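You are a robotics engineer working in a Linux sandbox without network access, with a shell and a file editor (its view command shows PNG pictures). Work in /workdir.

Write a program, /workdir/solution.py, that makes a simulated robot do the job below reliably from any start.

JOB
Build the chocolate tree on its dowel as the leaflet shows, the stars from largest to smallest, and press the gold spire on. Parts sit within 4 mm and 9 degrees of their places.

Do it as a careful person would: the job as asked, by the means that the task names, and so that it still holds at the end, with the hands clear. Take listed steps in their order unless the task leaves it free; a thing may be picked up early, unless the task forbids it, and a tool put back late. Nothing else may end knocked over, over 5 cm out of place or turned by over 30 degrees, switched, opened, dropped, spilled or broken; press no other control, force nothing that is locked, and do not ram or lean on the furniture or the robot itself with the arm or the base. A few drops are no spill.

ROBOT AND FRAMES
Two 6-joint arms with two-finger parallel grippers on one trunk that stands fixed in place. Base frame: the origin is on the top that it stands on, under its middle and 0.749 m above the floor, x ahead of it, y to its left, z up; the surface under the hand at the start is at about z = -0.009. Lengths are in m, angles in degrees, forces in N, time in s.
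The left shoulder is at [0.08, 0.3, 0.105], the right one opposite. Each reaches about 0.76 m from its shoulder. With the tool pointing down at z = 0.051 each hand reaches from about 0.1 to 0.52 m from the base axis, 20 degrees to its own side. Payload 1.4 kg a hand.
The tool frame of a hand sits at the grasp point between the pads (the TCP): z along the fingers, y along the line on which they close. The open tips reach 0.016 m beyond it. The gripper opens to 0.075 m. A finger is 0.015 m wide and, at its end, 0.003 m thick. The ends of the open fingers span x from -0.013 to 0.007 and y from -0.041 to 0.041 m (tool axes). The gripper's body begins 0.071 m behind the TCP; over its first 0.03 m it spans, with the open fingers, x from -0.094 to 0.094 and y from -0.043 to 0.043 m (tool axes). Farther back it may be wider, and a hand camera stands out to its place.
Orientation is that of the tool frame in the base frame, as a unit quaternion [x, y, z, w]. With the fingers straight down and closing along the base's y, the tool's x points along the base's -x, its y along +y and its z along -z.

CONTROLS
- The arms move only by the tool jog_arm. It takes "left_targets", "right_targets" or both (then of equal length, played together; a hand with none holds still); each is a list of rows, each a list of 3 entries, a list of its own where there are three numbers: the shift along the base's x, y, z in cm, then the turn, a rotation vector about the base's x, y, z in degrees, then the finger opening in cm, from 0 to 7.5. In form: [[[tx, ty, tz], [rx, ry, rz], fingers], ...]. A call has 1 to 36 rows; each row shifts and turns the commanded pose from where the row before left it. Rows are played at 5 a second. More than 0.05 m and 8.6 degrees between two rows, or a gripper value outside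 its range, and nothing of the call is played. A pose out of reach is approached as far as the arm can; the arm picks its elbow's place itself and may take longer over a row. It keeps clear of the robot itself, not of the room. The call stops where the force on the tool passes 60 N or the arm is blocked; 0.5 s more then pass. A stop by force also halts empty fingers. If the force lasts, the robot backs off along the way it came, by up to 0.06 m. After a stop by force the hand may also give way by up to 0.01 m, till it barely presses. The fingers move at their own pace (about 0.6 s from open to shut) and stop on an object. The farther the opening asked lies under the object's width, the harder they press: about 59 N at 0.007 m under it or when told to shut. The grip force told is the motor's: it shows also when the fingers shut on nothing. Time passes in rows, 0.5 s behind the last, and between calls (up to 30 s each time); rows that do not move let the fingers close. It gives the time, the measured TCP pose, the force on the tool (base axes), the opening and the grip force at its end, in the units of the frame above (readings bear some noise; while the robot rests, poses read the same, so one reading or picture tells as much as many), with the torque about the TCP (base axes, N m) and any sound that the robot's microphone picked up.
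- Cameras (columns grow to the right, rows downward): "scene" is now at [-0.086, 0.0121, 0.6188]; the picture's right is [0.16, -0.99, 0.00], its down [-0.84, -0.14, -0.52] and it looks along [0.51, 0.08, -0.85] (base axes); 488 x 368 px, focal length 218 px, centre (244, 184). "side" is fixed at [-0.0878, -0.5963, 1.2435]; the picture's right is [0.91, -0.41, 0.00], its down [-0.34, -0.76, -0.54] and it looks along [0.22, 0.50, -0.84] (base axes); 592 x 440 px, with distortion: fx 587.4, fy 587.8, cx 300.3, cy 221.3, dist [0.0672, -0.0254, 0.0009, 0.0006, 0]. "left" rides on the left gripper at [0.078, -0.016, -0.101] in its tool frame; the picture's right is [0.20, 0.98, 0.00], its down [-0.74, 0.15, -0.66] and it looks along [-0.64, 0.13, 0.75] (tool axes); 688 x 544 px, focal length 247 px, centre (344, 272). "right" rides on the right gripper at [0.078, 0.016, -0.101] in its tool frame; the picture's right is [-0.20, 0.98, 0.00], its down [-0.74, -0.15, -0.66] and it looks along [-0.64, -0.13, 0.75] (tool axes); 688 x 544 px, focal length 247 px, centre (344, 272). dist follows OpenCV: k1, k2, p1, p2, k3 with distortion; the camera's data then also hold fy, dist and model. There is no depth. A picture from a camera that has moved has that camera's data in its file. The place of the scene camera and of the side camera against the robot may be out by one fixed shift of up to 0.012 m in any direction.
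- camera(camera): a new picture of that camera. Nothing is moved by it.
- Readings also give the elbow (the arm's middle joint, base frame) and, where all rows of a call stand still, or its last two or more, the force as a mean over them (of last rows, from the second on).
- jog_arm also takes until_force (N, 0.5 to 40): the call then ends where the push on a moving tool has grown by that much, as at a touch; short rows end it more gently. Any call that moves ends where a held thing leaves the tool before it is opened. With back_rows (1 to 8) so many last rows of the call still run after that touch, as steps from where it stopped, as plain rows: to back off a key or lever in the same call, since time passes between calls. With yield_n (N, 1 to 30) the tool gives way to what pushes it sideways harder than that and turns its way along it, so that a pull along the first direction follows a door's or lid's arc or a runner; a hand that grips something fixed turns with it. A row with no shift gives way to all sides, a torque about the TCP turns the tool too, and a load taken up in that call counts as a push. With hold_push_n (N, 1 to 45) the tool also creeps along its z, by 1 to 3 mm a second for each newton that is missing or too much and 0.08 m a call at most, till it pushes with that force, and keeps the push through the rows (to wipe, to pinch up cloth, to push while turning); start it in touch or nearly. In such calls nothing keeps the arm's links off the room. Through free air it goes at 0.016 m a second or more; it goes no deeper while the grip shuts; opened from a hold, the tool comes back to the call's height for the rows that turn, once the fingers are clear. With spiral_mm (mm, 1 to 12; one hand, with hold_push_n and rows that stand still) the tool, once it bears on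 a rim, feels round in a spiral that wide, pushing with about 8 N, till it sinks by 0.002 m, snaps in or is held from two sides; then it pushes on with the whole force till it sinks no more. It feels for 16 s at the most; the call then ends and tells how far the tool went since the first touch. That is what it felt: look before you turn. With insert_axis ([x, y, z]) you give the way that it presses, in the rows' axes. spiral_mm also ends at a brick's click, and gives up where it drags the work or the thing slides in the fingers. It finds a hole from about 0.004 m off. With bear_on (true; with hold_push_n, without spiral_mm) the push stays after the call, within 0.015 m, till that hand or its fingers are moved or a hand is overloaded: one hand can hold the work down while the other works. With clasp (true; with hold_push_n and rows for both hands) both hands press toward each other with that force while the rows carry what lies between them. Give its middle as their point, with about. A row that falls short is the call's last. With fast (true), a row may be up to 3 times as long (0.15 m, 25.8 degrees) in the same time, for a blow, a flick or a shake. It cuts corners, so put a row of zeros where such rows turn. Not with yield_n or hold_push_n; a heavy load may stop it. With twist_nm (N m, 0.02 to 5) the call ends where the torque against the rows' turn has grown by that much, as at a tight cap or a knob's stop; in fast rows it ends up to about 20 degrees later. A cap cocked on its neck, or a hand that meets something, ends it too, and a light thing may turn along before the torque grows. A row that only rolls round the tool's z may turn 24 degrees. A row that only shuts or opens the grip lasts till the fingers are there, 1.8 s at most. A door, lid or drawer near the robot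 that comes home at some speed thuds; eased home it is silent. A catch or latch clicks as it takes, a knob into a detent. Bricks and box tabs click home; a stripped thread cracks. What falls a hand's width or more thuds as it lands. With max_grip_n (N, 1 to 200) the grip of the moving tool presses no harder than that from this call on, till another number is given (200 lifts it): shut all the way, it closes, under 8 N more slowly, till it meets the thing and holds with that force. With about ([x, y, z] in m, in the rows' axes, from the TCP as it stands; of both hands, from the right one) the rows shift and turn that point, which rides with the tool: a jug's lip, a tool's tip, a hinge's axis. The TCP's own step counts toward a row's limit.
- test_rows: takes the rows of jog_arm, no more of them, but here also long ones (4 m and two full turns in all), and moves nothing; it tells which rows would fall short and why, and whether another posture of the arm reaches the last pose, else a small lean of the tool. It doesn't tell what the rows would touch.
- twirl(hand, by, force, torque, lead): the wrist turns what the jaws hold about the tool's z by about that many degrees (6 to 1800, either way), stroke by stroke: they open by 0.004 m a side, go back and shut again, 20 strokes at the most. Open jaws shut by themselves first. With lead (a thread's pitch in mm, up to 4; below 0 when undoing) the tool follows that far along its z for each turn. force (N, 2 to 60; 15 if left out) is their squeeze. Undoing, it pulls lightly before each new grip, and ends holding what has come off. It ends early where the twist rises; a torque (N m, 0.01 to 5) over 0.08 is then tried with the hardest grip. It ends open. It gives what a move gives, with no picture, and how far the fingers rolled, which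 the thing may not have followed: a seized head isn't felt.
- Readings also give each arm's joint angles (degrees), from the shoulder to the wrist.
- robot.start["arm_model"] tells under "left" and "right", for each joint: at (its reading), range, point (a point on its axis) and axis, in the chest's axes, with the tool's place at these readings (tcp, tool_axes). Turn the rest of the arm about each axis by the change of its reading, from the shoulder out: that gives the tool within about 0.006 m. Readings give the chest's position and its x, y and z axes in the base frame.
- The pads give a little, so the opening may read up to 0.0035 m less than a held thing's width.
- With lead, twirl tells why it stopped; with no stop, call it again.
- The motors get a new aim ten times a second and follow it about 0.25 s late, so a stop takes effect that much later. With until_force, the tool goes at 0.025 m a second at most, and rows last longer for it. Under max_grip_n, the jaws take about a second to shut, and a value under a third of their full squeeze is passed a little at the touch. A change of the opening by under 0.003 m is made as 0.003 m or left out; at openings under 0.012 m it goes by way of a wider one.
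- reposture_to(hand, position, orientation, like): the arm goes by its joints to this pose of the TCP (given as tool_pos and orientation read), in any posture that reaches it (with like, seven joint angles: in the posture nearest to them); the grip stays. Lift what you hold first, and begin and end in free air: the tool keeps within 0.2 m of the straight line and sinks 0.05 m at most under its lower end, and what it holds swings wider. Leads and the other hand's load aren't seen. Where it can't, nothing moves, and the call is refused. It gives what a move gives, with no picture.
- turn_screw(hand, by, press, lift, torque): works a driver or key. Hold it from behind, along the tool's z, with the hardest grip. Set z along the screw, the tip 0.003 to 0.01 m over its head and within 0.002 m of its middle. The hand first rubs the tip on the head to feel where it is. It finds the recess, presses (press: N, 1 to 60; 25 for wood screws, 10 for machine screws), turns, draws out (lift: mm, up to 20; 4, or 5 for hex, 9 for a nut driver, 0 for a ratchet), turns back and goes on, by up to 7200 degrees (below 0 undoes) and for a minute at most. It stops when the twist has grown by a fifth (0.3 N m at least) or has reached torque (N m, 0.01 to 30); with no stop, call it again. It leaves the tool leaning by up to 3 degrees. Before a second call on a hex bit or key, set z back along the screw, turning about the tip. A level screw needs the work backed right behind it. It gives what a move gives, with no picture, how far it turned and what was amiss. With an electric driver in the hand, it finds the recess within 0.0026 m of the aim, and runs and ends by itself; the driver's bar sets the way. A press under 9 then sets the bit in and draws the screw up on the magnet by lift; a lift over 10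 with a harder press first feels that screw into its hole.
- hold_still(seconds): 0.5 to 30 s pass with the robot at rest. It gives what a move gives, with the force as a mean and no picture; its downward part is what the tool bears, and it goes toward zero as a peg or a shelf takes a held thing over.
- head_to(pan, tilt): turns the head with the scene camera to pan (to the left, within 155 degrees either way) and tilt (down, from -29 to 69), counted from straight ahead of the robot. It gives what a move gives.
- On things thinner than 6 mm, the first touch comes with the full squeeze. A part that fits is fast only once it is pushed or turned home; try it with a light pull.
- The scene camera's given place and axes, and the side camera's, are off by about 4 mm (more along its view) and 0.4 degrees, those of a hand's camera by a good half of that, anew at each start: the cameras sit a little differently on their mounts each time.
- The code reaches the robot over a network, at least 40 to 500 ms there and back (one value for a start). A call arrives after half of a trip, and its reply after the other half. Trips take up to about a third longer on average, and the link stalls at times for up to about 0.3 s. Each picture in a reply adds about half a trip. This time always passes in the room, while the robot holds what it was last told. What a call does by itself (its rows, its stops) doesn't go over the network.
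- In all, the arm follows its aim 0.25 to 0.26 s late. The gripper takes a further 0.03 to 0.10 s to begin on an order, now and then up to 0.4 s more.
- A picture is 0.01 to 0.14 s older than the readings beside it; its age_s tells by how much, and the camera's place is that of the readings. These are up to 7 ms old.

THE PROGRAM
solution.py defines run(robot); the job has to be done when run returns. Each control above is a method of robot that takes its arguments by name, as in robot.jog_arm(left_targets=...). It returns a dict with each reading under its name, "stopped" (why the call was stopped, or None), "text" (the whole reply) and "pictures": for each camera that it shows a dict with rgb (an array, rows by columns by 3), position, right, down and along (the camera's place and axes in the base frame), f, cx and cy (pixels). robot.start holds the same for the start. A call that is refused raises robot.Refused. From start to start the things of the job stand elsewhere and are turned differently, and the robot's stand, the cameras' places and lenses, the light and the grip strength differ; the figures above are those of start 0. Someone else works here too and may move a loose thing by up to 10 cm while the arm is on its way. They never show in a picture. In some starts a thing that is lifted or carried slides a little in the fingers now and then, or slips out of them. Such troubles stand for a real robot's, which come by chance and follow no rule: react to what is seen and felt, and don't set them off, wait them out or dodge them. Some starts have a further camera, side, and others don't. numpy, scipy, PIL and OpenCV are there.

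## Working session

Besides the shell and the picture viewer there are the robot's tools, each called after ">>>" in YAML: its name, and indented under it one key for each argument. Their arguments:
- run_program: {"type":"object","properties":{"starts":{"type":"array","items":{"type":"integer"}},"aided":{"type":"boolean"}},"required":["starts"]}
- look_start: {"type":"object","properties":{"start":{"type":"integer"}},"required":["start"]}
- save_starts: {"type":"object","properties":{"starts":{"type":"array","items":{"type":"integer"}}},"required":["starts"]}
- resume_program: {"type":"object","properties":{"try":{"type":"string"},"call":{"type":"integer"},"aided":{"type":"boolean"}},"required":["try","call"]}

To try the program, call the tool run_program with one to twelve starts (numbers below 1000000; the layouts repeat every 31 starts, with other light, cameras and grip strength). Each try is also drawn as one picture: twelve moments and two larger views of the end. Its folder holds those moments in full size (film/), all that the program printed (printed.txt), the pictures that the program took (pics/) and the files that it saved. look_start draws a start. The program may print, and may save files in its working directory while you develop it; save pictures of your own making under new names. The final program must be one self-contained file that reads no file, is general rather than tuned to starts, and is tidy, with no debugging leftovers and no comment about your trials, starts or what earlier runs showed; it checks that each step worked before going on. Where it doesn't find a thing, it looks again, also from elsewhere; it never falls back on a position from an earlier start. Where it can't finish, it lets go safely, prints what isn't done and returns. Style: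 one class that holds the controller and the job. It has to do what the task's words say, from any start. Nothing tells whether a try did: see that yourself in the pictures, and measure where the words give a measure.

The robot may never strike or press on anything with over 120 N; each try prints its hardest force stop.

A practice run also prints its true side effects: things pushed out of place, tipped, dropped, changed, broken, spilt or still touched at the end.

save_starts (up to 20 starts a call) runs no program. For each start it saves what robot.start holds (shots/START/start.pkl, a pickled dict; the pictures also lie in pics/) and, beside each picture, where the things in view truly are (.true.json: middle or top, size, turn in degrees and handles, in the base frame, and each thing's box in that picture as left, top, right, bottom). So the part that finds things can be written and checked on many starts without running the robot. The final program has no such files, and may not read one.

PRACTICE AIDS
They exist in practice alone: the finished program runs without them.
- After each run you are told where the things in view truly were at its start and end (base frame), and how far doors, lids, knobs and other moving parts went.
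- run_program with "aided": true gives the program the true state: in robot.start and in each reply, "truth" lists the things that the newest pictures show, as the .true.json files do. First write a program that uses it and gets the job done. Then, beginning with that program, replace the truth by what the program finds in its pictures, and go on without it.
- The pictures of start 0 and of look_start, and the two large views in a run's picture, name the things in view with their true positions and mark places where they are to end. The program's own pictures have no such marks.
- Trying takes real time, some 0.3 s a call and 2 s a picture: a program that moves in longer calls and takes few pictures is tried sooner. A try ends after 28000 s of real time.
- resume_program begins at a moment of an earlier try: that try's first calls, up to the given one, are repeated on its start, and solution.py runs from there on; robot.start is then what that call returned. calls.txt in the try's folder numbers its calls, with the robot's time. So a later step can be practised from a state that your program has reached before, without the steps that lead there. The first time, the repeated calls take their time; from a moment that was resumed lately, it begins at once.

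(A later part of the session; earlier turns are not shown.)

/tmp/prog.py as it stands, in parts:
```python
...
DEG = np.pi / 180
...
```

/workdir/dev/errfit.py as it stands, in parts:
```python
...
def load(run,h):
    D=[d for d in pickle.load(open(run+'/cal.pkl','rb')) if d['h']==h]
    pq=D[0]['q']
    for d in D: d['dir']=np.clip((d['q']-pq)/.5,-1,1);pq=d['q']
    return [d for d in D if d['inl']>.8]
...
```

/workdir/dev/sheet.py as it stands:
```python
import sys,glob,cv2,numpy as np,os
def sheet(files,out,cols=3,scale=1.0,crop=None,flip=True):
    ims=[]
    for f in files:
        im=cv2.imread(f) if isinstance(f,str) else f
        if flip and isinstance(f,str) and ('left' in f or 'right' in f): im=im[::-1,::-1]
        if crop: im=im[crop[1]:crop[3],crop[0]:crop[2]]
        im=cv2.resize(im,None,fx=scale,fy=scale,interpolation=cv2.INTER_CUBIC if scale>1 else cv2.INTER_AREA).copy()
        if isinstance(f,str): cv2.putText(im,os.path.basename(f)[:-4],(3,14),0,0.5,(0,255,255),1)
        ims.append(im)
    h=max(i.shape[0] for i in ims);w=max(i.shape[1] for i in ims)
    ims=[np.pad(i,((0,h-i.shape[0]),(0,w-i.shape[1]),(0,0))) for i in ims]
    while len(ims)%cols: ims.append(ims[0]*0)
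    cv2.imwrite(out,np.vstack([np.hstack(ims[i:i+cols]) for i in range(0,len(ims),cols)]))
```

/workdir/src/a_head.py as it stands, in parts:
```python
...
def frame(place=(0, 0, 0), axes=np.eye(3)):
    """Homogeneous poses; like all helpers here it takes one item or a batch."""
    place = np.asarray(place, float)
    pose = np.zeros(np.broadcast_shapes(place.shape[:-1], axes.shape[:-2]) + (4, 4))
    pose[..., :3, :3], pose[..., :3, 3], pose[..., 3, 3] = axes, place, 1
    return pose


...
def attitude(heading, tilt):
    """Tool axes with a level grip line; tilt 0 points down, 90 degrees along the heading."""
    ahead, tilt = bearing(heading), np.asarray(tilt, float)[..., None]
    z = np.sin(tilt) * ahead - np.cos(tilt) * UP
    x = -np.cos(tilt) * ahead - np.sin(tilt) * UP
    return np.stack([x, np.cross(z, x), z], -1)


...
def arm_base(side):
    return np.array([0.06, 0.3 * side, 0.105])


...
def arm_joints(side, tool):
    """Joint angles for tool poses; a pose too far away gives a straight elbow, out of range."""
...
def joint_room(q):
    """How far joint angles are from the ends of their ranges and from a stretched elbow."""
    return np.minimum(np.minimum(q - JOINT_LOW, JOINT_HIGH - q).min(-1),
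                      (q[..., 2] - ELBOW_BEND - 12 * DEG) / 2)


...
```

```bash
cd /workdir; cat dev/common.py dev/dry2.py; cat dev/lay.txt | head -40
```

```text
import sys,pickle,json,glob,time,types,os
sys.path[:0]=['/workdir/dev']
import numpy as np,cv2
np.set_printoptions(precision=3,suppress=True,linewidth=200)
def source(): return ''.join(open(f).read() for f in sorted(glob.glob('/workdir/src/*.py')))
open('/tmp/prog.py','w').write(source());sys.path.insert(0,'/tmp')
import prog
from prog import *
from sheet import sheet
def tname(t):
    n=t['name']
    if 'star' in n: return 'star %d'%(1+int(np.argmin([abs(s[0]*2e-3-t['size'][0]) for s in STARS.values()])))
    return n.split()[-1]
def alltruth(st):
    Tt={}
    for f in glob.glob(f'/workdir/shots/{st%31}/pics/*.true.json'):
        for t in json.load(open(f))['things']: Tt[(t['name'],tuple(t['centre']))]=t
    return list(Tt.values())
def true_rest(t):
    n=tname(t);c=np.array([*t['centre'][:2],0]);y=t['yaw']*DEG
    if n=='leaflet': return frame(c,turn(UP*y))@frame((0,-.0965,0))
    return lying(n,c,y+np.pi*(n=='spire'))
def overlay(J,view,things=None,z=1,box=None):
    im=((np.clip(view.image[:,:,2::-1]/255.,0,1))**.8*255).astype('u1');h,w=im.shape[:2];box=box or (0,0,w,h)
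    im=cv2.resize(im[box[1]:box[3],box[0]:box[2]],None,fx=z,fy=z,interpolation=cv2.INTER_CUBIC)
    for t in things or J.known():
        o=trace(view,t.shape,inverse(J.eye(view,J.state))@J.pose(t),J.occlusion(view,J.state,t))
        for u in (o.uv-box[:2]+.5)*z-.5: cv2.circle(im,tuple(int(round(a)) for a in u),1 if z>1.5 else 0,(0,255,0) if id(t) in view.fits else (0,0,255),-1)
    return im[::-1,::-1].copy() if view.arm else im
def errors(J,tr):
    o=[]
    for th in J.known():
        if th.holder is not J.table or th is J.leaflet: continue
        M=J.pose(th);c=middle(th.name,M);C=[t for t in tr if tname(t)==th.name];t=min(C,key=lambda t:norm(c-t['centre']))
        o.append((th.name,(c-t['centre'])*1e3))
    return o
def restored(start,run='007_start8'):
    J=ChocolateTree(Record(start=start));J.state,J.cov,L=pickle.load(open(f'/workdir/dev/{run}.state','rb'))
    for t,(k,r,s) in zip(J.things,L): t.holder=J.table if k else None;t.rest=r;t.sightings=s
    for a in J.arms.values(): J.fade(a.drift,0)
    return J
def zoom(J,v,th,size=420,pad=10,at=None,r=None):
    C=inverse(J.eye(v,J.state))@J.pose(th);uv=trace(v,th.shape,C).uv
    c=(uv.min(0)+uv.max(0))/2 if at is None else pixels(v,apply(C,np.array([at],float)))[0];r=r or (uv.max(0)-uv.min(0)).max()/2+pad
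    z=size/2/r*(-1 if v.arm else 1);A=np.array([[z,0,size/2-z*c[0]],[0,z,size/2-z*c[1]]])
    im=cv2.warpAffine(((np.clip(v.image[:,:,2::-1]/255.,0,1))**.8*255).astype('u1'),A,(size,size),flags=cv2.INTER_CUBIC)
    o=trace(v,th.shape,C,J.occlusion(v,J.state,th),1.5)
    for p,w in zip(o.uv@A[:,:2].T+A[:,2],o.outward): cv2.circle(im,tuple(int(round(a)) for a in p),1,((0,255,0) if w else (255,200,0)) if id(th) in v.fits else (0,0,255),-1)
    return im
"""Kinematic dry run with perfect perception"""
from common import *
class Fake:
    def __init__(s,start): s.start=start;s.now={k:v for k,v in start.items() if k!='pictures'};s.now['text']='';s.n=0;s.rows=0;s.J=None
    def jog_arm(s,**k):
        s.now=dict(s.now);s.n+=1
        for h,sd in(('left',1),('right',-1)):
            for t,w,g in k.get(h+'_targets',[]):
                assert norm(t)<5 and norm(w)<8.6 and 0<=g<=7.5,(t,w,g);s.rows+=1
                s.now[h+'_tool_pos']=np.array(s.now[h+'_tool_pos'])+np.array(t)/100
                R=Rotation.from_rotvec(np.radians(w))*Rotation.from_quat(s.now[h+'_orientation']);s.now[h+'_orientation']=R.as_quat()
                s.now[h+'_finger_gap']=g/100 if g else grip_width(s.J.cur)-.002
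        return s.now
    def test_rows(s,**k): s.n+=1;return dict(text='')
    def head_to(s,**k): return s.now
class Dry(ChocolateTree):
    def look(s,arm):
        s.pics+=1;arm.views.append(arm.q)
        if len(arm.views)==2: s.reveal()
        return Record(fits={id(t):1 for t in s.things})
    def reveal(s):
        for t in s.tr:
            th=next((x for x in s.parts if x.name==tname(t) and x.holder is None),None)
            if th and not s.done: s.assign(th,s.table,true_rest(t),np.zeros(6));s.territory.append(th.rest[:3,3])
        s.done=1
    def view_of(s,*a): return None
    def locate(s,v,th): s.assign(th,s.table,true_rest([t for t in s.tr if tname(t)==th.name][0]),np.zeros(6));return True
    def plan(s,part):
        t0=time.time();s.cur=part.name;w=super().plan(part);s.log.append('%s%s%.0f/%.0f%s'%(part.name.replace('star ','s')[:2],w.arm.name[0].upper(),w.tilt/DEG,w.cost,'>' if w.spot is not None else ''));s.tp+=time.time()-t0;return w
    def watch(s,arm):
        m=super().watch(arm)
        if not m: s.log.append('nowatch')
        return m
def layout(st):
    tr=alltruth(st)
    for f in glob.glob(f'/workdir/runs/007_start{st}/log.pkl'): tr=pickle.load(open(f,'rb'))[0][2]['truth']
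    return tr
if __name__=='__main__':
  for st in [int(a) for a in sys.argv[1:]] or range(31):
    start=pickle.load(open(f'/workdir/shots/{st}/start.pkl','rb'));R=Fake(start);J=R.J=Dry(R);J.tr=layout(st);J.log=[];J.pics=J.tp=J.done=0;t0=time.time()
    try: J.run()
    except RuntimeError as e: print('FAIL',e)
    print(st,len(J.tr),'stack',len(J.stack),'%.0fs plan %.0fs calls %d rows %d pics %d'%(time.time()-t0,J.tp,R.n,R.rows,J.pics),*J.log,flush=True)
START 0 ['scene', 'right', 'left', 'side'] [9.3, 58.7] [0.3971, 0.2973, 0.1336] [0.3973, -0.2978, 0.1323]
    chocolate star [0.533, -0.142, -0.003] [0.132, 0.117, 0.012] -158.0 0 [-0.009, 0.003]
    chocolate star [0.374, 0.404, -0.003] [0.116, 0.103, 0.012] -86.0 0 [-0.009, 0.003]
    chocolate star [0.21, 0.465, -0.003] [0.1, 0.089, 0.012] 109.0 0 [-0.009, 0.003]
    chocolate star [0.222, -0.166, -0.003] [0.086, 0.077, 0.012] 36.0 0 [-0.009, 0.003]
    chocolate star [0.087, 0.161, -0.003] [0.072, 0.065, 0.012] -155.0 0 [-0.009, 0.003]
    chocolate star [0.389, -0.344, -0.003] [0.058, 0.052, 0.012] -57.0 0 [-0.009, 0.003]
    e tree leaflet [0.619, 0.388, 0.124] [0.42, 0.193, 0.265] -86.0 0 [-0.009, 0.257]
    hocolate trunk [0.288, -0.029, 0.004] [0.038, 0.038, 0.026] -113.0 0 [-0.009, 0.017]
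    gold spire     [0.478, 0.166, 0.005] [0.027, 0.027, 0.068] -25.0 88 [-0.01, 0.019]
    rble tree foot [0.32, 0.118, 0.094] [0.15, 0.15, 0.206] -64.0 0 [-0.009, 0.198]
    chocolate ring [0.215, -0.08, -0.002] [0.028, 0.028, 0.014] 97.0 0 [-0.009, 0.005]
    chocolate ring [0.453, 0.098, -0.002] [0.028, 0.028, 0.014] 10.0 0 [-0.009, 0.005]
    chocolate ring [0.416, -0.136, -0.002] [0.028, 0.028, 0.014] 171.0 0 [-0.009, 0.005]
    chocolate ring [0.372, -0.263, -0.002] [0.028, 0.028, 0.014] 44.0 0 [-0.009, 0.005]
    chocolate ring [0.39, 0.555, -0.002] [0.028, 0.028, 0.014] -32.0 0 [-0.009, 0.005]
START 1 ['scene', 'right', 'left', 'side'] [1.8, 61.5] [0.398, 0.2977, 0.1293] [0.3996, -0.2977, 0.1308]
    chocolate star [0.184, -0.213, -0.002] [0.132, 0.117, 0.012] -170.0 0 [-0.008, 0.004]
    chocolate star [0.445, 0.235, -0.002] [0.116, 0.103, 0.012] -143.0 0 [-0.008, 0.004]
    chocolate star [0.548, 0.442, -0.002] [0.1, 0.089, 0.012] -107.0 0 [-0.008, 0.004]
    chocolate star [0.235, 0.227, -0.002] [0.086, 0.077, 0.012] -160.0 0 [-0.008, 0.004]
    chocolate star [0.661, 0.231, -0.002] [0.072, 0.065, 0.012] 167.0 0 [-0.008, 0.004]
    chocolate star [0.038, 0.102, -0.002] [0.058, 0.052, 0.012] -180.0 0 [-0.008, 0.004]
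    e tree leaflet [0.76, 0.088, 0.125] [0.42, 0.193, 0.265] -134.0 0 [-0.008, 0.258]
    hocolate trunk [0.342, 0.177, 0.005] [0.038, 0.038, 0.026] 67.0 0 [-0.008, 0.018]
    gold spire     [0.09, -0.055, 0.006] [0.027, 0.027, 0.068] 70.0 88 [-0.009, 0.021]
    rble tree foot [0.288, -0.028, 0.095] [0.15, 0.15, 0.206] 142.0 0 [-0.008, 0.199]
    chocolate ring [0.357, 0.417, -0.001] [0.028, 0.028, 0.014] -143.0 0 [-0.008, 0.006]
    chocolate ring [0.469, 0.002, -0.001] [0.028, 0.028, 0.014] 42.0 0 [-0.008, 0.006]
    chocolate ring [0.417, 0.064, -0.001] [0.028, 0.028, 0.014] -44.0 0 [-0.008, 0.006]
    chocolate ring [0.477, -0.174, -0.001] [0.028, 0.028, 0.014] -168.0 0 [-0.008, 0.006]
    chocolate ring [0.612, 0.138, -0.001] [0.028, 0.028, 0.014] 148.0 0 [-0.008, 0.006]
START 2 ['scene', 'right', 'left', 'side'] [20.6, 47.5] [0.3991, 0.2972, 0.1243] [0.3972, -0.2972, 0.1323]
    chocolate star [0.553, -0.166, 0.001] [0.132, 0.117, 0.012] 32.0 0 [-0.005, 0.007]
    chocolate star [0.395, 0.363, 0.001] [0.116, 0.103, 0.012] 116.0 0 [-0.005, 0.007]
    chocolate star [0.181, 0.477, 0.001] [0.1, 0.089, 0.012] 144.0 0 [-0.005, 0.007]
    chocolate star [0.386, -0.001, 0.001] [0.086, 0.077, 0.012] -86.0 0 [-0.005, 0.007]
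    chocolate star [0.445, 0.539, 0.001] [0.072, 0.065, 0.012] -170.0 0 [-0.005, 0.007]
    chocolate star [0.284, -0.276, 0.001] [0.058, 0.052, 0.012] 164.0 0 [-0.005, 0.007]
    e tree leaflet [0.626, 0.412, 0.127] [0.42, 0.193, 0.265] -88.0 0 [-0.005, 0.26]
```

```bash
cd /workdir; sed -n 255,290p src/c_job.py; cat dev/base.py | head -80; cat dev/e6.py; cat dev/mkexp.py
```

```text
            scores = np.minimum(norm(q - arm.q), 0.6) - 2 * norm(down) - 2 * abs(down[:, 2] / norm(down) - 0.6)
            if self.visit(arm, tools, scores) and id(thing) in (view := self.look(arm)).fits:
                return view.fits[id(thing)]
        return None

    def watch(self, arm):
        """Sets the free arm's camera on the dowel's tip from the side; gives that arm if it could."""
        mate, tip = self.other(arm), self.dowel(DOWEL_TOP)
        tools, q = self.viewpoints(mate, tip[None], (0.2, 0.42), (30, 75))
        sight = (tools @ mate.camera)[:, :3, 3] - tip
        tool = self.tool(arm)
        ahead = np.cross(tool[:3, 1], UP)
        scores = (norm(np.cross(sight, ahead)[:, 2:]) - 0.5 * abs(sight[:, 2]) + 0.2 * sight @ ahead) / norm(sight)
        scores -= 2 * norm(sight) + 0.1 * norm(q - mate.q)
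        apart = norm((tools[:, :3, 3] - tip)[:, :2]) > 0.14
        return mate if self.visit(mate, tools[apart], scores[apart]) else None

    # ------------------------------------------------------------ planning

    def dowel(self, height):
        return self.pose(self.foot)[:3, 3] + height * UP

    def seat(self):
        """The height above the table at which the next part comes to rest."""
        return FOOT_TOP + sum(part.shape.height for part in self.stack)

    def due_yaw(self, name):
        """The yaw at which the next star has its tips over the notches of the one below."""
        yaws = np.array([yaw_of(t.name, self.pose(t)) for t in self.stack if t.name in STARS])
        if name not in STARS or not len(yaws):
            return None
        yaws = yaws + 30 * DEG * np.arange(len(yaws), 0, -1)
        return yaws[-1] + wrap(yaws - yaws[-1], 60 * DEG).mean() / 2

    def burden(self, arm, tools, opening, but, offsets, least=2 * MM):
        """How awkward a batch of tool poses is, shifted by each offset; infinite where one can't be had."""
import numpy as np, pickle, cv2
from scipy.spatial.transform import Rotation as Rot
np.set_printoptions(precision=4,suppress=True,linewidth=200)
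SIDE={'left':1,'right':-1}
LO=np.array([-148,-88,2,-88,2,-118.]);HI=np.array([173,118,175,88,178,118.])
def ik(side,p,R):
    """side +1 left, -1 right -> joints (deg) or None"""
    W=p-R@np.array([0.044,0,0.1663])
    dx,dy=W[0]-0.06,W[1]-0.3*side
    th=np.arctan2(dy,dx);u=np.array([np.cos(th),np.sin(th),0]);n=np.array([-u[1],u[0],0])
    z=R[:,2];P=np.arctan2(z@u,z[2])%(2*np.pi)
    r=np.hypot(dx,dy)-0.02-0.0741*np.sin(P);h=W[2]-0.105-0.0741*np.cos(P)
    L1,L2=0.264,0.25224
    c=(r*r+h*h-L1*L1-L2*L2)/(2*L1*L2)
    if abs(c)>1: return None
    e=np.arccos(c);j2=np.arctan2(r,h)-np.arctan2(L2*np.sin(e),L1+L2*c)
    j4=e+np.radians(13.76);j5=P-j2-j4
    lat=np.arcsin(np.clip(z@n,-1,1))
    x0=np.cos(P)*u-np.sin(P)*np.array([0,0,1.]); y0=np.cross(z,x0)
    roll=np.arctan2(R[:,0]@y0,R[:,0]@x0)
    return np.degrees([-side*th,j2,j4,j5,np.pi/2+side*lat,-side*roll])
def att(az,a):
    """az: heading (deg) from the camera towards the tips; a: tilt, + camera low"""
    az,a=np.radians([az,a]);f=np.array([np.cos(az),np.sin(az),0]);k=np.array([0,0,1.])
    z=np.sin(a)*f-np.cos(a)*k;x=-np.cos(a)*f-np.sin(a)*k
    return np.c_[x,np.cross(z,x),z]
def margin(q): return -99 if q is None else min((q-LO).min(),(HI-q).min())
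def fk(side,q):
    th=-side*np.radians(q[0]);j2,j4,j5=np.radians(q[1:4]);lat=side*np.radians(q[4]-90);roll=-side*np.radians(q[5])
    u=np.array([np.cos(th),np.sin(th),0]);n=np.array([-u[1],u[0],0]);k=np.array([0,0,1.])
    D=lambda t:np.sin(t)*u+np.cos(t)*k
    P=j2+j4+j5
    W=np.array([0.06,0.3*side,0.105])+0.02*u+0.264*D(j2)+0.25224*D(j2+j4-np.radians(13.76))+0.0741*D(P)
    z=np.cos(lat)*D(P)+np.sin(lat)*n;x0=D(P+np.pi/2);x=np.cos(roll)*x0+np.sin(roll)*np.cross(z,x0)
    R=np.c_[x,np.cross(z,x),z]
    return W+R@np.array([0.044,0,0.1663]),R
class Ex:
    def __init__(s,robot):
        s.r=robot;s.log=[('start',{},robot.start)];s.last=robot.start
        s.cmd={h:s.pose(h) for h in SIDE};s.gap={h:min(7.5,robot.start[h+'_finger_gap']*100) for h in SIDE}
    def pose(s,h):
        return np.array(s.last[h+'_tool_pos']),Rot.from_quat(s.last[h+'_orientation']).as_matrix()
    def call(s,name,**k):
        r=getattr(s.r,name)(**k);s.log.append((name,k,r))
        if 'left_tool_pos' in r: s.last=r
        return r
    def save(s): pickle.dump(s.log,open('log.pkl','wb'))
    def rows(s,h,poses,gap=None,**k):
        if gap is not None: s.gap[h]=gap
        rows=[];p0,R0=s.cmd[h]
        for p,R in poses:
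            rows.append([list((p-p0)*100),list(np.degrees(Rot.from_matrix(R@R0.T).as_rotvec())),s.gap[h]]);p0,R0=p,R
        s.cmd[h]=(p0,R0)
        for i in range(0,len(rows),36):
            r=s.call('jog_arm',**{h+'_targets':rows[i:i+36]},**k)
            if r['stopped'] or 'out of reach' in r['text']: print('STOPPED',r['stopped'],r['text'][-200:]);s.cmd[h]=s.pose(h);break
        return r
    def line(s,h,p,R,gap=None,step=0.03,rest=1,**k):
        p0,R0=s.cmd[h];p=np.array(p,float);rv=Rot.from_matrix(R@R0.T).as_rotvec()
        n=int(max(1,np.ceil(np.linalg.norm(p-p0)/step),np.ceil(np.degrees(np.linalg.norm(rv))/7)))
        ps=[(p0+(p-p0)*t,Rot.from_rotvec(rv*t).as_matrix()@R0) for t in np.arange(1,n+1)/n]
        return s.rows(h,ps+[ps[-1]]*rest,gap,**k)
    def joint(s,h,p,R,gap=None,**k):
        q0=ik(SIDE[h],*s.cmd[h]);q1=ik(SIDE[h],np.array(p,float),R)
        assert margin(q1)>0,(p,q1)
        n=int(max(2,np.ceil(np.abs(q1-q0).sum()/6)))
        ps=[fk(SIDE[h],q0+(q1-q0)*t) for t in np.arange(1,n+1)/n]
        return s.rows(h,ps+[ps[-1]],gap,**k)
    def err(s,h,tag=''):
        p,R=s.pose(h);c,C=s.cmd[h]
        print(tag,h,'t %.1f'%s.last['clock'],'p',p,'dp mm',np.round((p-c)*1e3,1),'dR',np.round(np.degrees(Rot.from_matrix(R@C.T).as_rotvec()),1),'F',s.last[h+'_contact_force'],'gap',s.last[h+'_finger_gap'],s.last[h+'_gripper_force'])
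KJ=np.array([370,370,400,17,17,17.])
def sp(e,h): return [(t['centre'],t['tilt']) for t in e.call('camera',camera=h)['truth'] if 'spire' in t['name'] or 'foot' in t['name']]
def press(e,h,forces,tag):
    sd=SIDE[h];q0=ik(sd,*e.pose(h));P,A,Tt=frames(sd,q0);tau=np.array([a@np.cross(Tt[:3,3]-c,-Z) for a,c in zip(A,P)]);p0,R0=e.pose(h)
    for F in forces:
        r=e.line(h,*fk(sd,q0+np.degrees(tau*F/KJ)));p,R=e.pose(h)
        print(tag,F,'dp',np.round((p-p0)*1e3,1),'dR',np.round(np.degrees(Rot.from_matrix(R@R0.T).as_rotvec()),1),r[h+'_contact_force'],[l for l in r['text'].split('\n') if 'heard' in l],sp(e,h) if F%8==0 else '')
        if r['stopped']: break
def run(robot):
    e=Ey(robot,'8');h='right';z0=-0.001;e.gap[h]=0
    try:
        def txt(r): return r[h+'_contact_force'],r[h+'_tool_pos'],[l for l in r['text'].split('\n') if not l.startswith(('left','right_','right joi','chest','head','clock'))]
        print(sp(e,h));home=e.pose(h)
        press(e,h,[24,48,56,64,72,80,40,0],'a40')
        e.line(h,*home)
        still=[[[0,0,0],[0,0,0],0]]*15
        for k in (dict(hold_push_n=40,insert_axis=[0,0,-1]),dict(hold_push_n=40,insert_axis=[0,0,-1],spiral_mm=2)):
            try:
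                r=e.call('jog_arm',right_targets=still,**k);print(k,txt(r),sp(e,h));e.cmd[h]=e.pose(h);e.line(h,*home)
            except robot.Refused as x: print(x)
        for i in range(4): r=e.rel(h,Z*.003);print(txt(r),sp(e,h))
    finally: e.save()
import sys,pickle,re,numpy as np
P=pickle.load(open('/workdir/dev/params.pkl','rb'))
src=open('/workdir/dev/base.py').read()
v=open('/workdir/dev/vis0.py').read();src+='\n'+v[v.index('def rot'):v.index('class Prism')]
v=open('/workdir/dev/errfit.py').read();src+=v[v.index('def frames'):v.index('def basis')]
v=open('/workdir/dev/errfit2.py').read();src+=v[v.index('def tool'):v.index('def model')]
src+='PAR='+repr({k:{a:[float(x) for x in b] for a,b in p.items()} for k,p in P.items()})+'\nPAR={k:{a:np.array(b) for a,b in p.items()} for k,p in PAR.items()}\n'
src+='''
class Ey(Ex):
    def __init__(s,robot,st):
        Ex.__init__(s,robot);s.st=st;s.tr=robot.start.get('truth')
    def true(s,h,pose=None):
        p,R=pose or s.pose(h);return tool(PAR[s.st,h],SIDE[h],ik(SIDE[h],p,R))
    def read_for(s,h,p,R):
        G=T(R,p);C=G.copy()
        for i in range(5):
            if ik(SIDE[h],C[:3,3],C[:3,:3]) is None: raise Exception('reach')
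            E=s.true(h,(C[:3,3],C[:3,:3]));C=T(G[:3,:3]@E[:3,:3].T@C[:3,:3],C[:3,3]+G[:3,3]-E[:3,3])
        return C[:3,3],C[:3,:3]
    def jt(s,h,p,R,gap=None,**k): return s.joint(h,*s.read_for(h,p,R),gap,**k)
    def ln(s,h,p,R,gap=None,**k): return s.line(h,*s.read_for(h,p,R),gap,**k)
    def fine(s,h,p,R,n=4,tol=.0006):
        g,G=s.read_for(h,p,R)
        for i in range(n):
            a,A=s.pose(h);c,C=s.cmd[h]
            if np.linalg.norm(g-a)<tol: break
            s.rows(h,[(c+(g-a)*.8,rot(.6*Rot.from_matrix(G@A.T).as_rotvec())@C)])
        print('   fine',i,np.round((s.pose(h)[0]-g)*1e3,1))
    def rel(s,h,d,gap=None,**k): return s.line(h,s.cmd[h][0]+d,s.cmd[h][1],gap,**k)
    def grip(s,h,gap,**k):
        r=s.rows(h,[s.cmd[h]]*2,gap,**k);print('   grip',r[h+'_finger_gap'],r[h+'_gripper_force']);return r
    def shot(s,h,tag='',show=None):
        r=s.call('camera',camera=h);n=sum(l[0]=='camera' for l in s.log);print('pic',n,'call',len(s.log)-1,tag,'tool',s.true(h)[:3,3] if h in SIDE else '')
        for t in r.get('truth',[]):
            if show and any(x in t['name'] for x in show) and (t['centre'][2]>.02 or (h in SIDE and np.linalg.norm(t['centre']-s.true(h)[:3,3])<.08)): print('     ',t['name'][-6:],t['centre'],t['yaw'],t['tilt'])
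        return r
    def find(s,name,near=None,size=None):
        c=[t for t in s.tr if name in t['name'] and (size is None or abs(t['size'][0]-size)<.002)]
        return min(c,key=lambda t:np.linalg.norm(np.array(t['centre'][:2])-near)) if near is not None else c[0]
def hd(az): return np.array([np.cos(np.radians(az)),np.sin(np.radians(az)),0])
Z=np.array([0,0,1.])
'''
open('/workdir/solution.py','w').write(src+open(sys.argv[1]).read())
```

```bash
cd /workdir; cat > /tmp/p.py <<'E'
import sys;sys.path.insert(0,'/workdir/dev')
from common import *
for r in (.12,.16,.2,.25,.3):
  for z in (.18,.22,.26,.3):
    print(r,z,end=' ')
    for a in (0,15,30,45,60):
        T=frame(arm_base(1)*[1,1,0]+[r,0,z],attitude(0.,a*DEG));q=arm_joints(1,T);print(a,(q[1:4]/DEG).round(),'%.0f'%(joint_room(q)/DEG),end=' | ')
    print()
E
python /tmp/p.py
```

```text
0.12 0.18 0 [-22. 109.  92.] -4 | 15 [-35. 115.  85.] 3 | 30 [-49. 121.  77.] 11 | 45 [-63. 128.  70.] 18 | 60 [-49. 139. 150.] -62 | 
0.12 0.22 0 [-19.  98. 101.] -13 | 15 [-31. 103.  93.] -5 | 30 [-44. 110.  84.] 4 | 45 [-57. 118.  75.] 13 | 60 [-46. 129. 157.] -69 | 
0.12 0.26 0 [-14.  85. 110.] -22 | 15 [-26.  90. 101.] -13 | 30 [-38.  97.  91.] -3 | 45 [-51. 106.  80.] 8 | 60 [-42. 118. 164.] -76 | 
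0.12 0.3 0 [ -8.  68. 120.] -32 | 15 [-19.  74. 110.] -22 | 30 [-31.  83.  98.] -10 | 45 [-44.  93.  86.] 2 | 60 [-38. 106. 171.] -83 | 
0.16 0.18 0 [-13. 104.  90.] -2 | 15 [-27. 111.  80.] 8 | 30 [-41. 120.  71.] 17 | 45 [-55. 129.  61.] 27 | 60 [-71. 139.  52.] 17 | 
0.16 0.22 0 [-11.  92.  99.] -11 | 15 [-23. 100.  89.] -1 | 30 [-36. 108.  78.] 10 | 45 [-50. 118.  67.] 21 | 60 [-65. 129.  56.] 23 | 
0.16 0.26 0 [ -7.  78. 108.] -20 | 15 [-19.  86.  97.] -9 | 30 [-31.  96.  86.] 2 | 45 [-45. 107.  73.] 15 | 60 [-59. 118.  61.] 27 | 
0.16 0.3 0 [ -0.  61. 119.] -31 | 15 [-12.  70. 107.] -19 | 30 [-25.  81.  94.] -6 | 45 [-39.  94.  80.] 8 | 60 [-52. 106.  66.] 22 | 
0.2 0.18 0 [-5. 97. 88.] -0 | 15 [-18. 106.  77.] 11 | 30 [-32. 117.  65.] 23 | 45 [-47. 128.  53.] 35 | 60 [-62. 140.  42.] 26 | 
0.2 0.22 0 [-2. 85. 98.] -10 | 15 [-15.  95.  86.] 2 | 30 [-29. 106.  73.] 15 | 45 [-43. 118.  60.] 28 | 60 [-57. 130.  47.] 31 | 
0.2 0.26 0 [  2.  70. 108.] -20 | 15 [-11.  81.  95.] -7 | 30 [-24.  93.  81.] 7 | 45 [-38. 106.  67.] 21 | 60 [-52. 119.  53.] 35 | 
0.2 0.3 0 [  9.  51. 120.] -32 | 15 [ -5.  64. 105.] -17 | 30 [-19.  78.  90.] -2 | 45 [-33.  93.  75.] 13 | 60 [-46. 107.  59.] 29 | 
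0.25 0.18 0 [ 6. 86. 88.] -0 | 15 [-8. 98. 74.] 14 | 30 [-22. 112.  60.] 28 | 45 [-36. 125.  45.] 43 | 60 [-49. 139.  30.] 36 | 
0.25 0.22 0 [ 9. 73. 98.] -10 | 15 [-5. 87. 84.] 4 | 30 [-19. 100.  68.] 20 | 45 [-33. 115.  53.] 35 | 60 [-46. 129.  37.] 42 | 
0.25 0.26 0 [ 14.  56. 110.] -22 | 15 [-1. 72. 93.] -5 | 30 [-15.  88.  77.] 11 | 45 [-29. 103.  61.] 27 | 60 [-43. 118.  44.] 44 | 
0.25 0.3 0 [ 28.  23. 129.] -41 | 15 [  6.  53. 106.] -18 | 30 [-9. 72. 87.] 1 | 45 [-24.  90.  69.] 19 | 60 [-38. 107.  51.] 37 | 
0.3 0.18 0 [18. 71. 91.] -3 | 15 [ 3. 88. 74.] 14 | 30 [-11. 104.  57.] 31 | 45 [-24. 120.  39.] 47 | 60 [-37. 136.  21.] 39 | 
0.3 0.22 0 [ 22.  56. 102.] -14 | 15 [ 6. 76. 84.] 4 | 30 [-9. 93. 66.] 22 | 45 [-22. 110.  48.] 40 | 60 [-35. 126.  29.] 49 | 
0.3 0.26 0 [ 31.  30. 119.] -31 | 15 [11. 59. 95.] -7 | 30 [-5. 80. 75.] 13 | 45 [-19.  98.  56.] 32 | 60 [-32. 115.  37.] 45 | 
0.3 0.3 0 [ 37.  14. 130.] -42 | 15 [ 22.  32. 111.] -23 | 30 [ 1. 63. 86.] 2 | 45 [-15.  85.  65.] 23 | 60 [-29. 104.  45.] 39 | 
```

```bash
cd /workdir; df -h . | tail -1; ls runs | tail -5; ls runs/012*/ runs/012*/pics | head -40; grep -v "START" dev/lay.txt | awk '{print $1,$2,$(NF-2)}' | sort | uniq -c; python - <<'E'
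import pickle
L=pickle.load(open('/workdir/runs/007_start8/log.pkl','rb'))
print([ (n,list(r.keys())[:30]) for n,k,r in L[1:4]][:2]);print(L[1][2]['text']);print(L[0][2]['truth'][:2])
E
```

```text
/dev/vda        252G  2.4G   79G   3% /
009_start8
010_start8
011_start8
012_start8
013_start8
runs/012_start8/:
calls.txt
film
film.png
log.pkl
pics
printed.txt
solution.py

runs/012_start8/pics:
025_right.json
025_right.png
028_right.json
028_right.png
030_right.json
030_right.png
034_right.json
034_right.png
043_right.json
043_right.png
046_right.json
046_right.png
050_right.json
050_right.png
053_right.json
053_right.png
057_right.json
057_right.png
060_right.json
060_right.png
062_right.json
062_right.png
065_right.json
065_right.png
067_right.json
067_right.png
069_right.json
069_right.png
073_right.json
073_right.png
    155 chocolate ring 0
    186 chocolate star 0
     31 e tree 0
     31 gold spire 88
     31 hocolate trunk 0
     31 rble tree 0
[('jog_arm', ['stopped', 'text', 'clock', 'left_tool_pos', 'left_orientation', 'left_contact_force', 'left_moment', 'left_finger_gap', 'left_gripper_force', 'left_joint angles', 'left_elbow', 'right_tool_pos', 'right_orientation', 'right_contact_force', 'right_moment', 'right_finger_gap', 'right_gripper_force', 'right_joint angles', 'right_elbow', "left joints allow a turn about the tool's z of", 'chest position', 'chest axes', 'head pan, tilt', 'truth', 'pictures']), ('jog_arm', ['stopped', 'text', 'clock', 'left_tool_pos', 'left_orientation', 'left_contact_force', 'left_moment', 'left_finger_gap', 'left_gripper_force', 'left_joint angles', 'left_elbow', 'right_tool_pos', 'right_orientation', 'right_contact_force', 'right_moment', 'right_finger_gap', 'right_gripper_force', 'right_joint angles', 'right_elbow', "right joints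 allow a turn about the tool's z of", 'chest position', 'chest axes', 'head pan, tilt', 'truth', 'pictures'])]
clock: 1.7
left_tool_pos: [0.3307, 0.2977, 0.1999]
left_orientation: [0.003, 0.976, -0.001, 0.216]
left_contact_force: [3.6, 0.6, 4.0]
left_moment: [0.0, 0.1, -0.01]
left_finger_gap: 0.0751
left_gripper_force: 0.0
left_joint angles: [0.5, -11.4, 0.0, 98.5, 68.0, 90.1, 0.2]
left_elbow: [0.028, 0.2998, 0.364]
right_tool_pos: [0.3997, -0.297, 0.1308]
right_orientation: [0.002, 1.0, 0.003, 0.004]
right_contact_force: [0.8, -0.6, 1.1]
right_moment: [0.01, -0.03, 0.01]
right_finger_gap: 0.0751
right_gripper_force: 0.1
right_joint angles: [0.3, 24.8, 0.0, 72.8, 81.9, 89.7, 0.5]
right_elbow: [0.1912, -0.299, 0.3451]
left joints allow a turn about the tool's z of: [120.0, -120.0]
chest position: [0.0002, 0.0, 0.105]
chest axes: [[1.0, 0.0, 0.0], [0.0, 1.0, 0.0], [0.0, 0.0, 1.0]]
head pan, tilt: [-5.6, 56.3]
[{'name': 'marble tree foot', 'centre': [0.493, -0.149, 0.102], 'size': [0.15, 0.15, 0.206], 'yaw': -22.0, 'tilt': 0, 'foot_top_z': [-0.001, 0.205]}, {'name': 'chocolate trunk', 'centre': [0.212, 0.097, 0.012], 'size': [0.038, 0.038, 0.026], 'yaw': -54.0, 'tilt': 0, 'foot_top_z': [-0.001, 0.025]}]
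```

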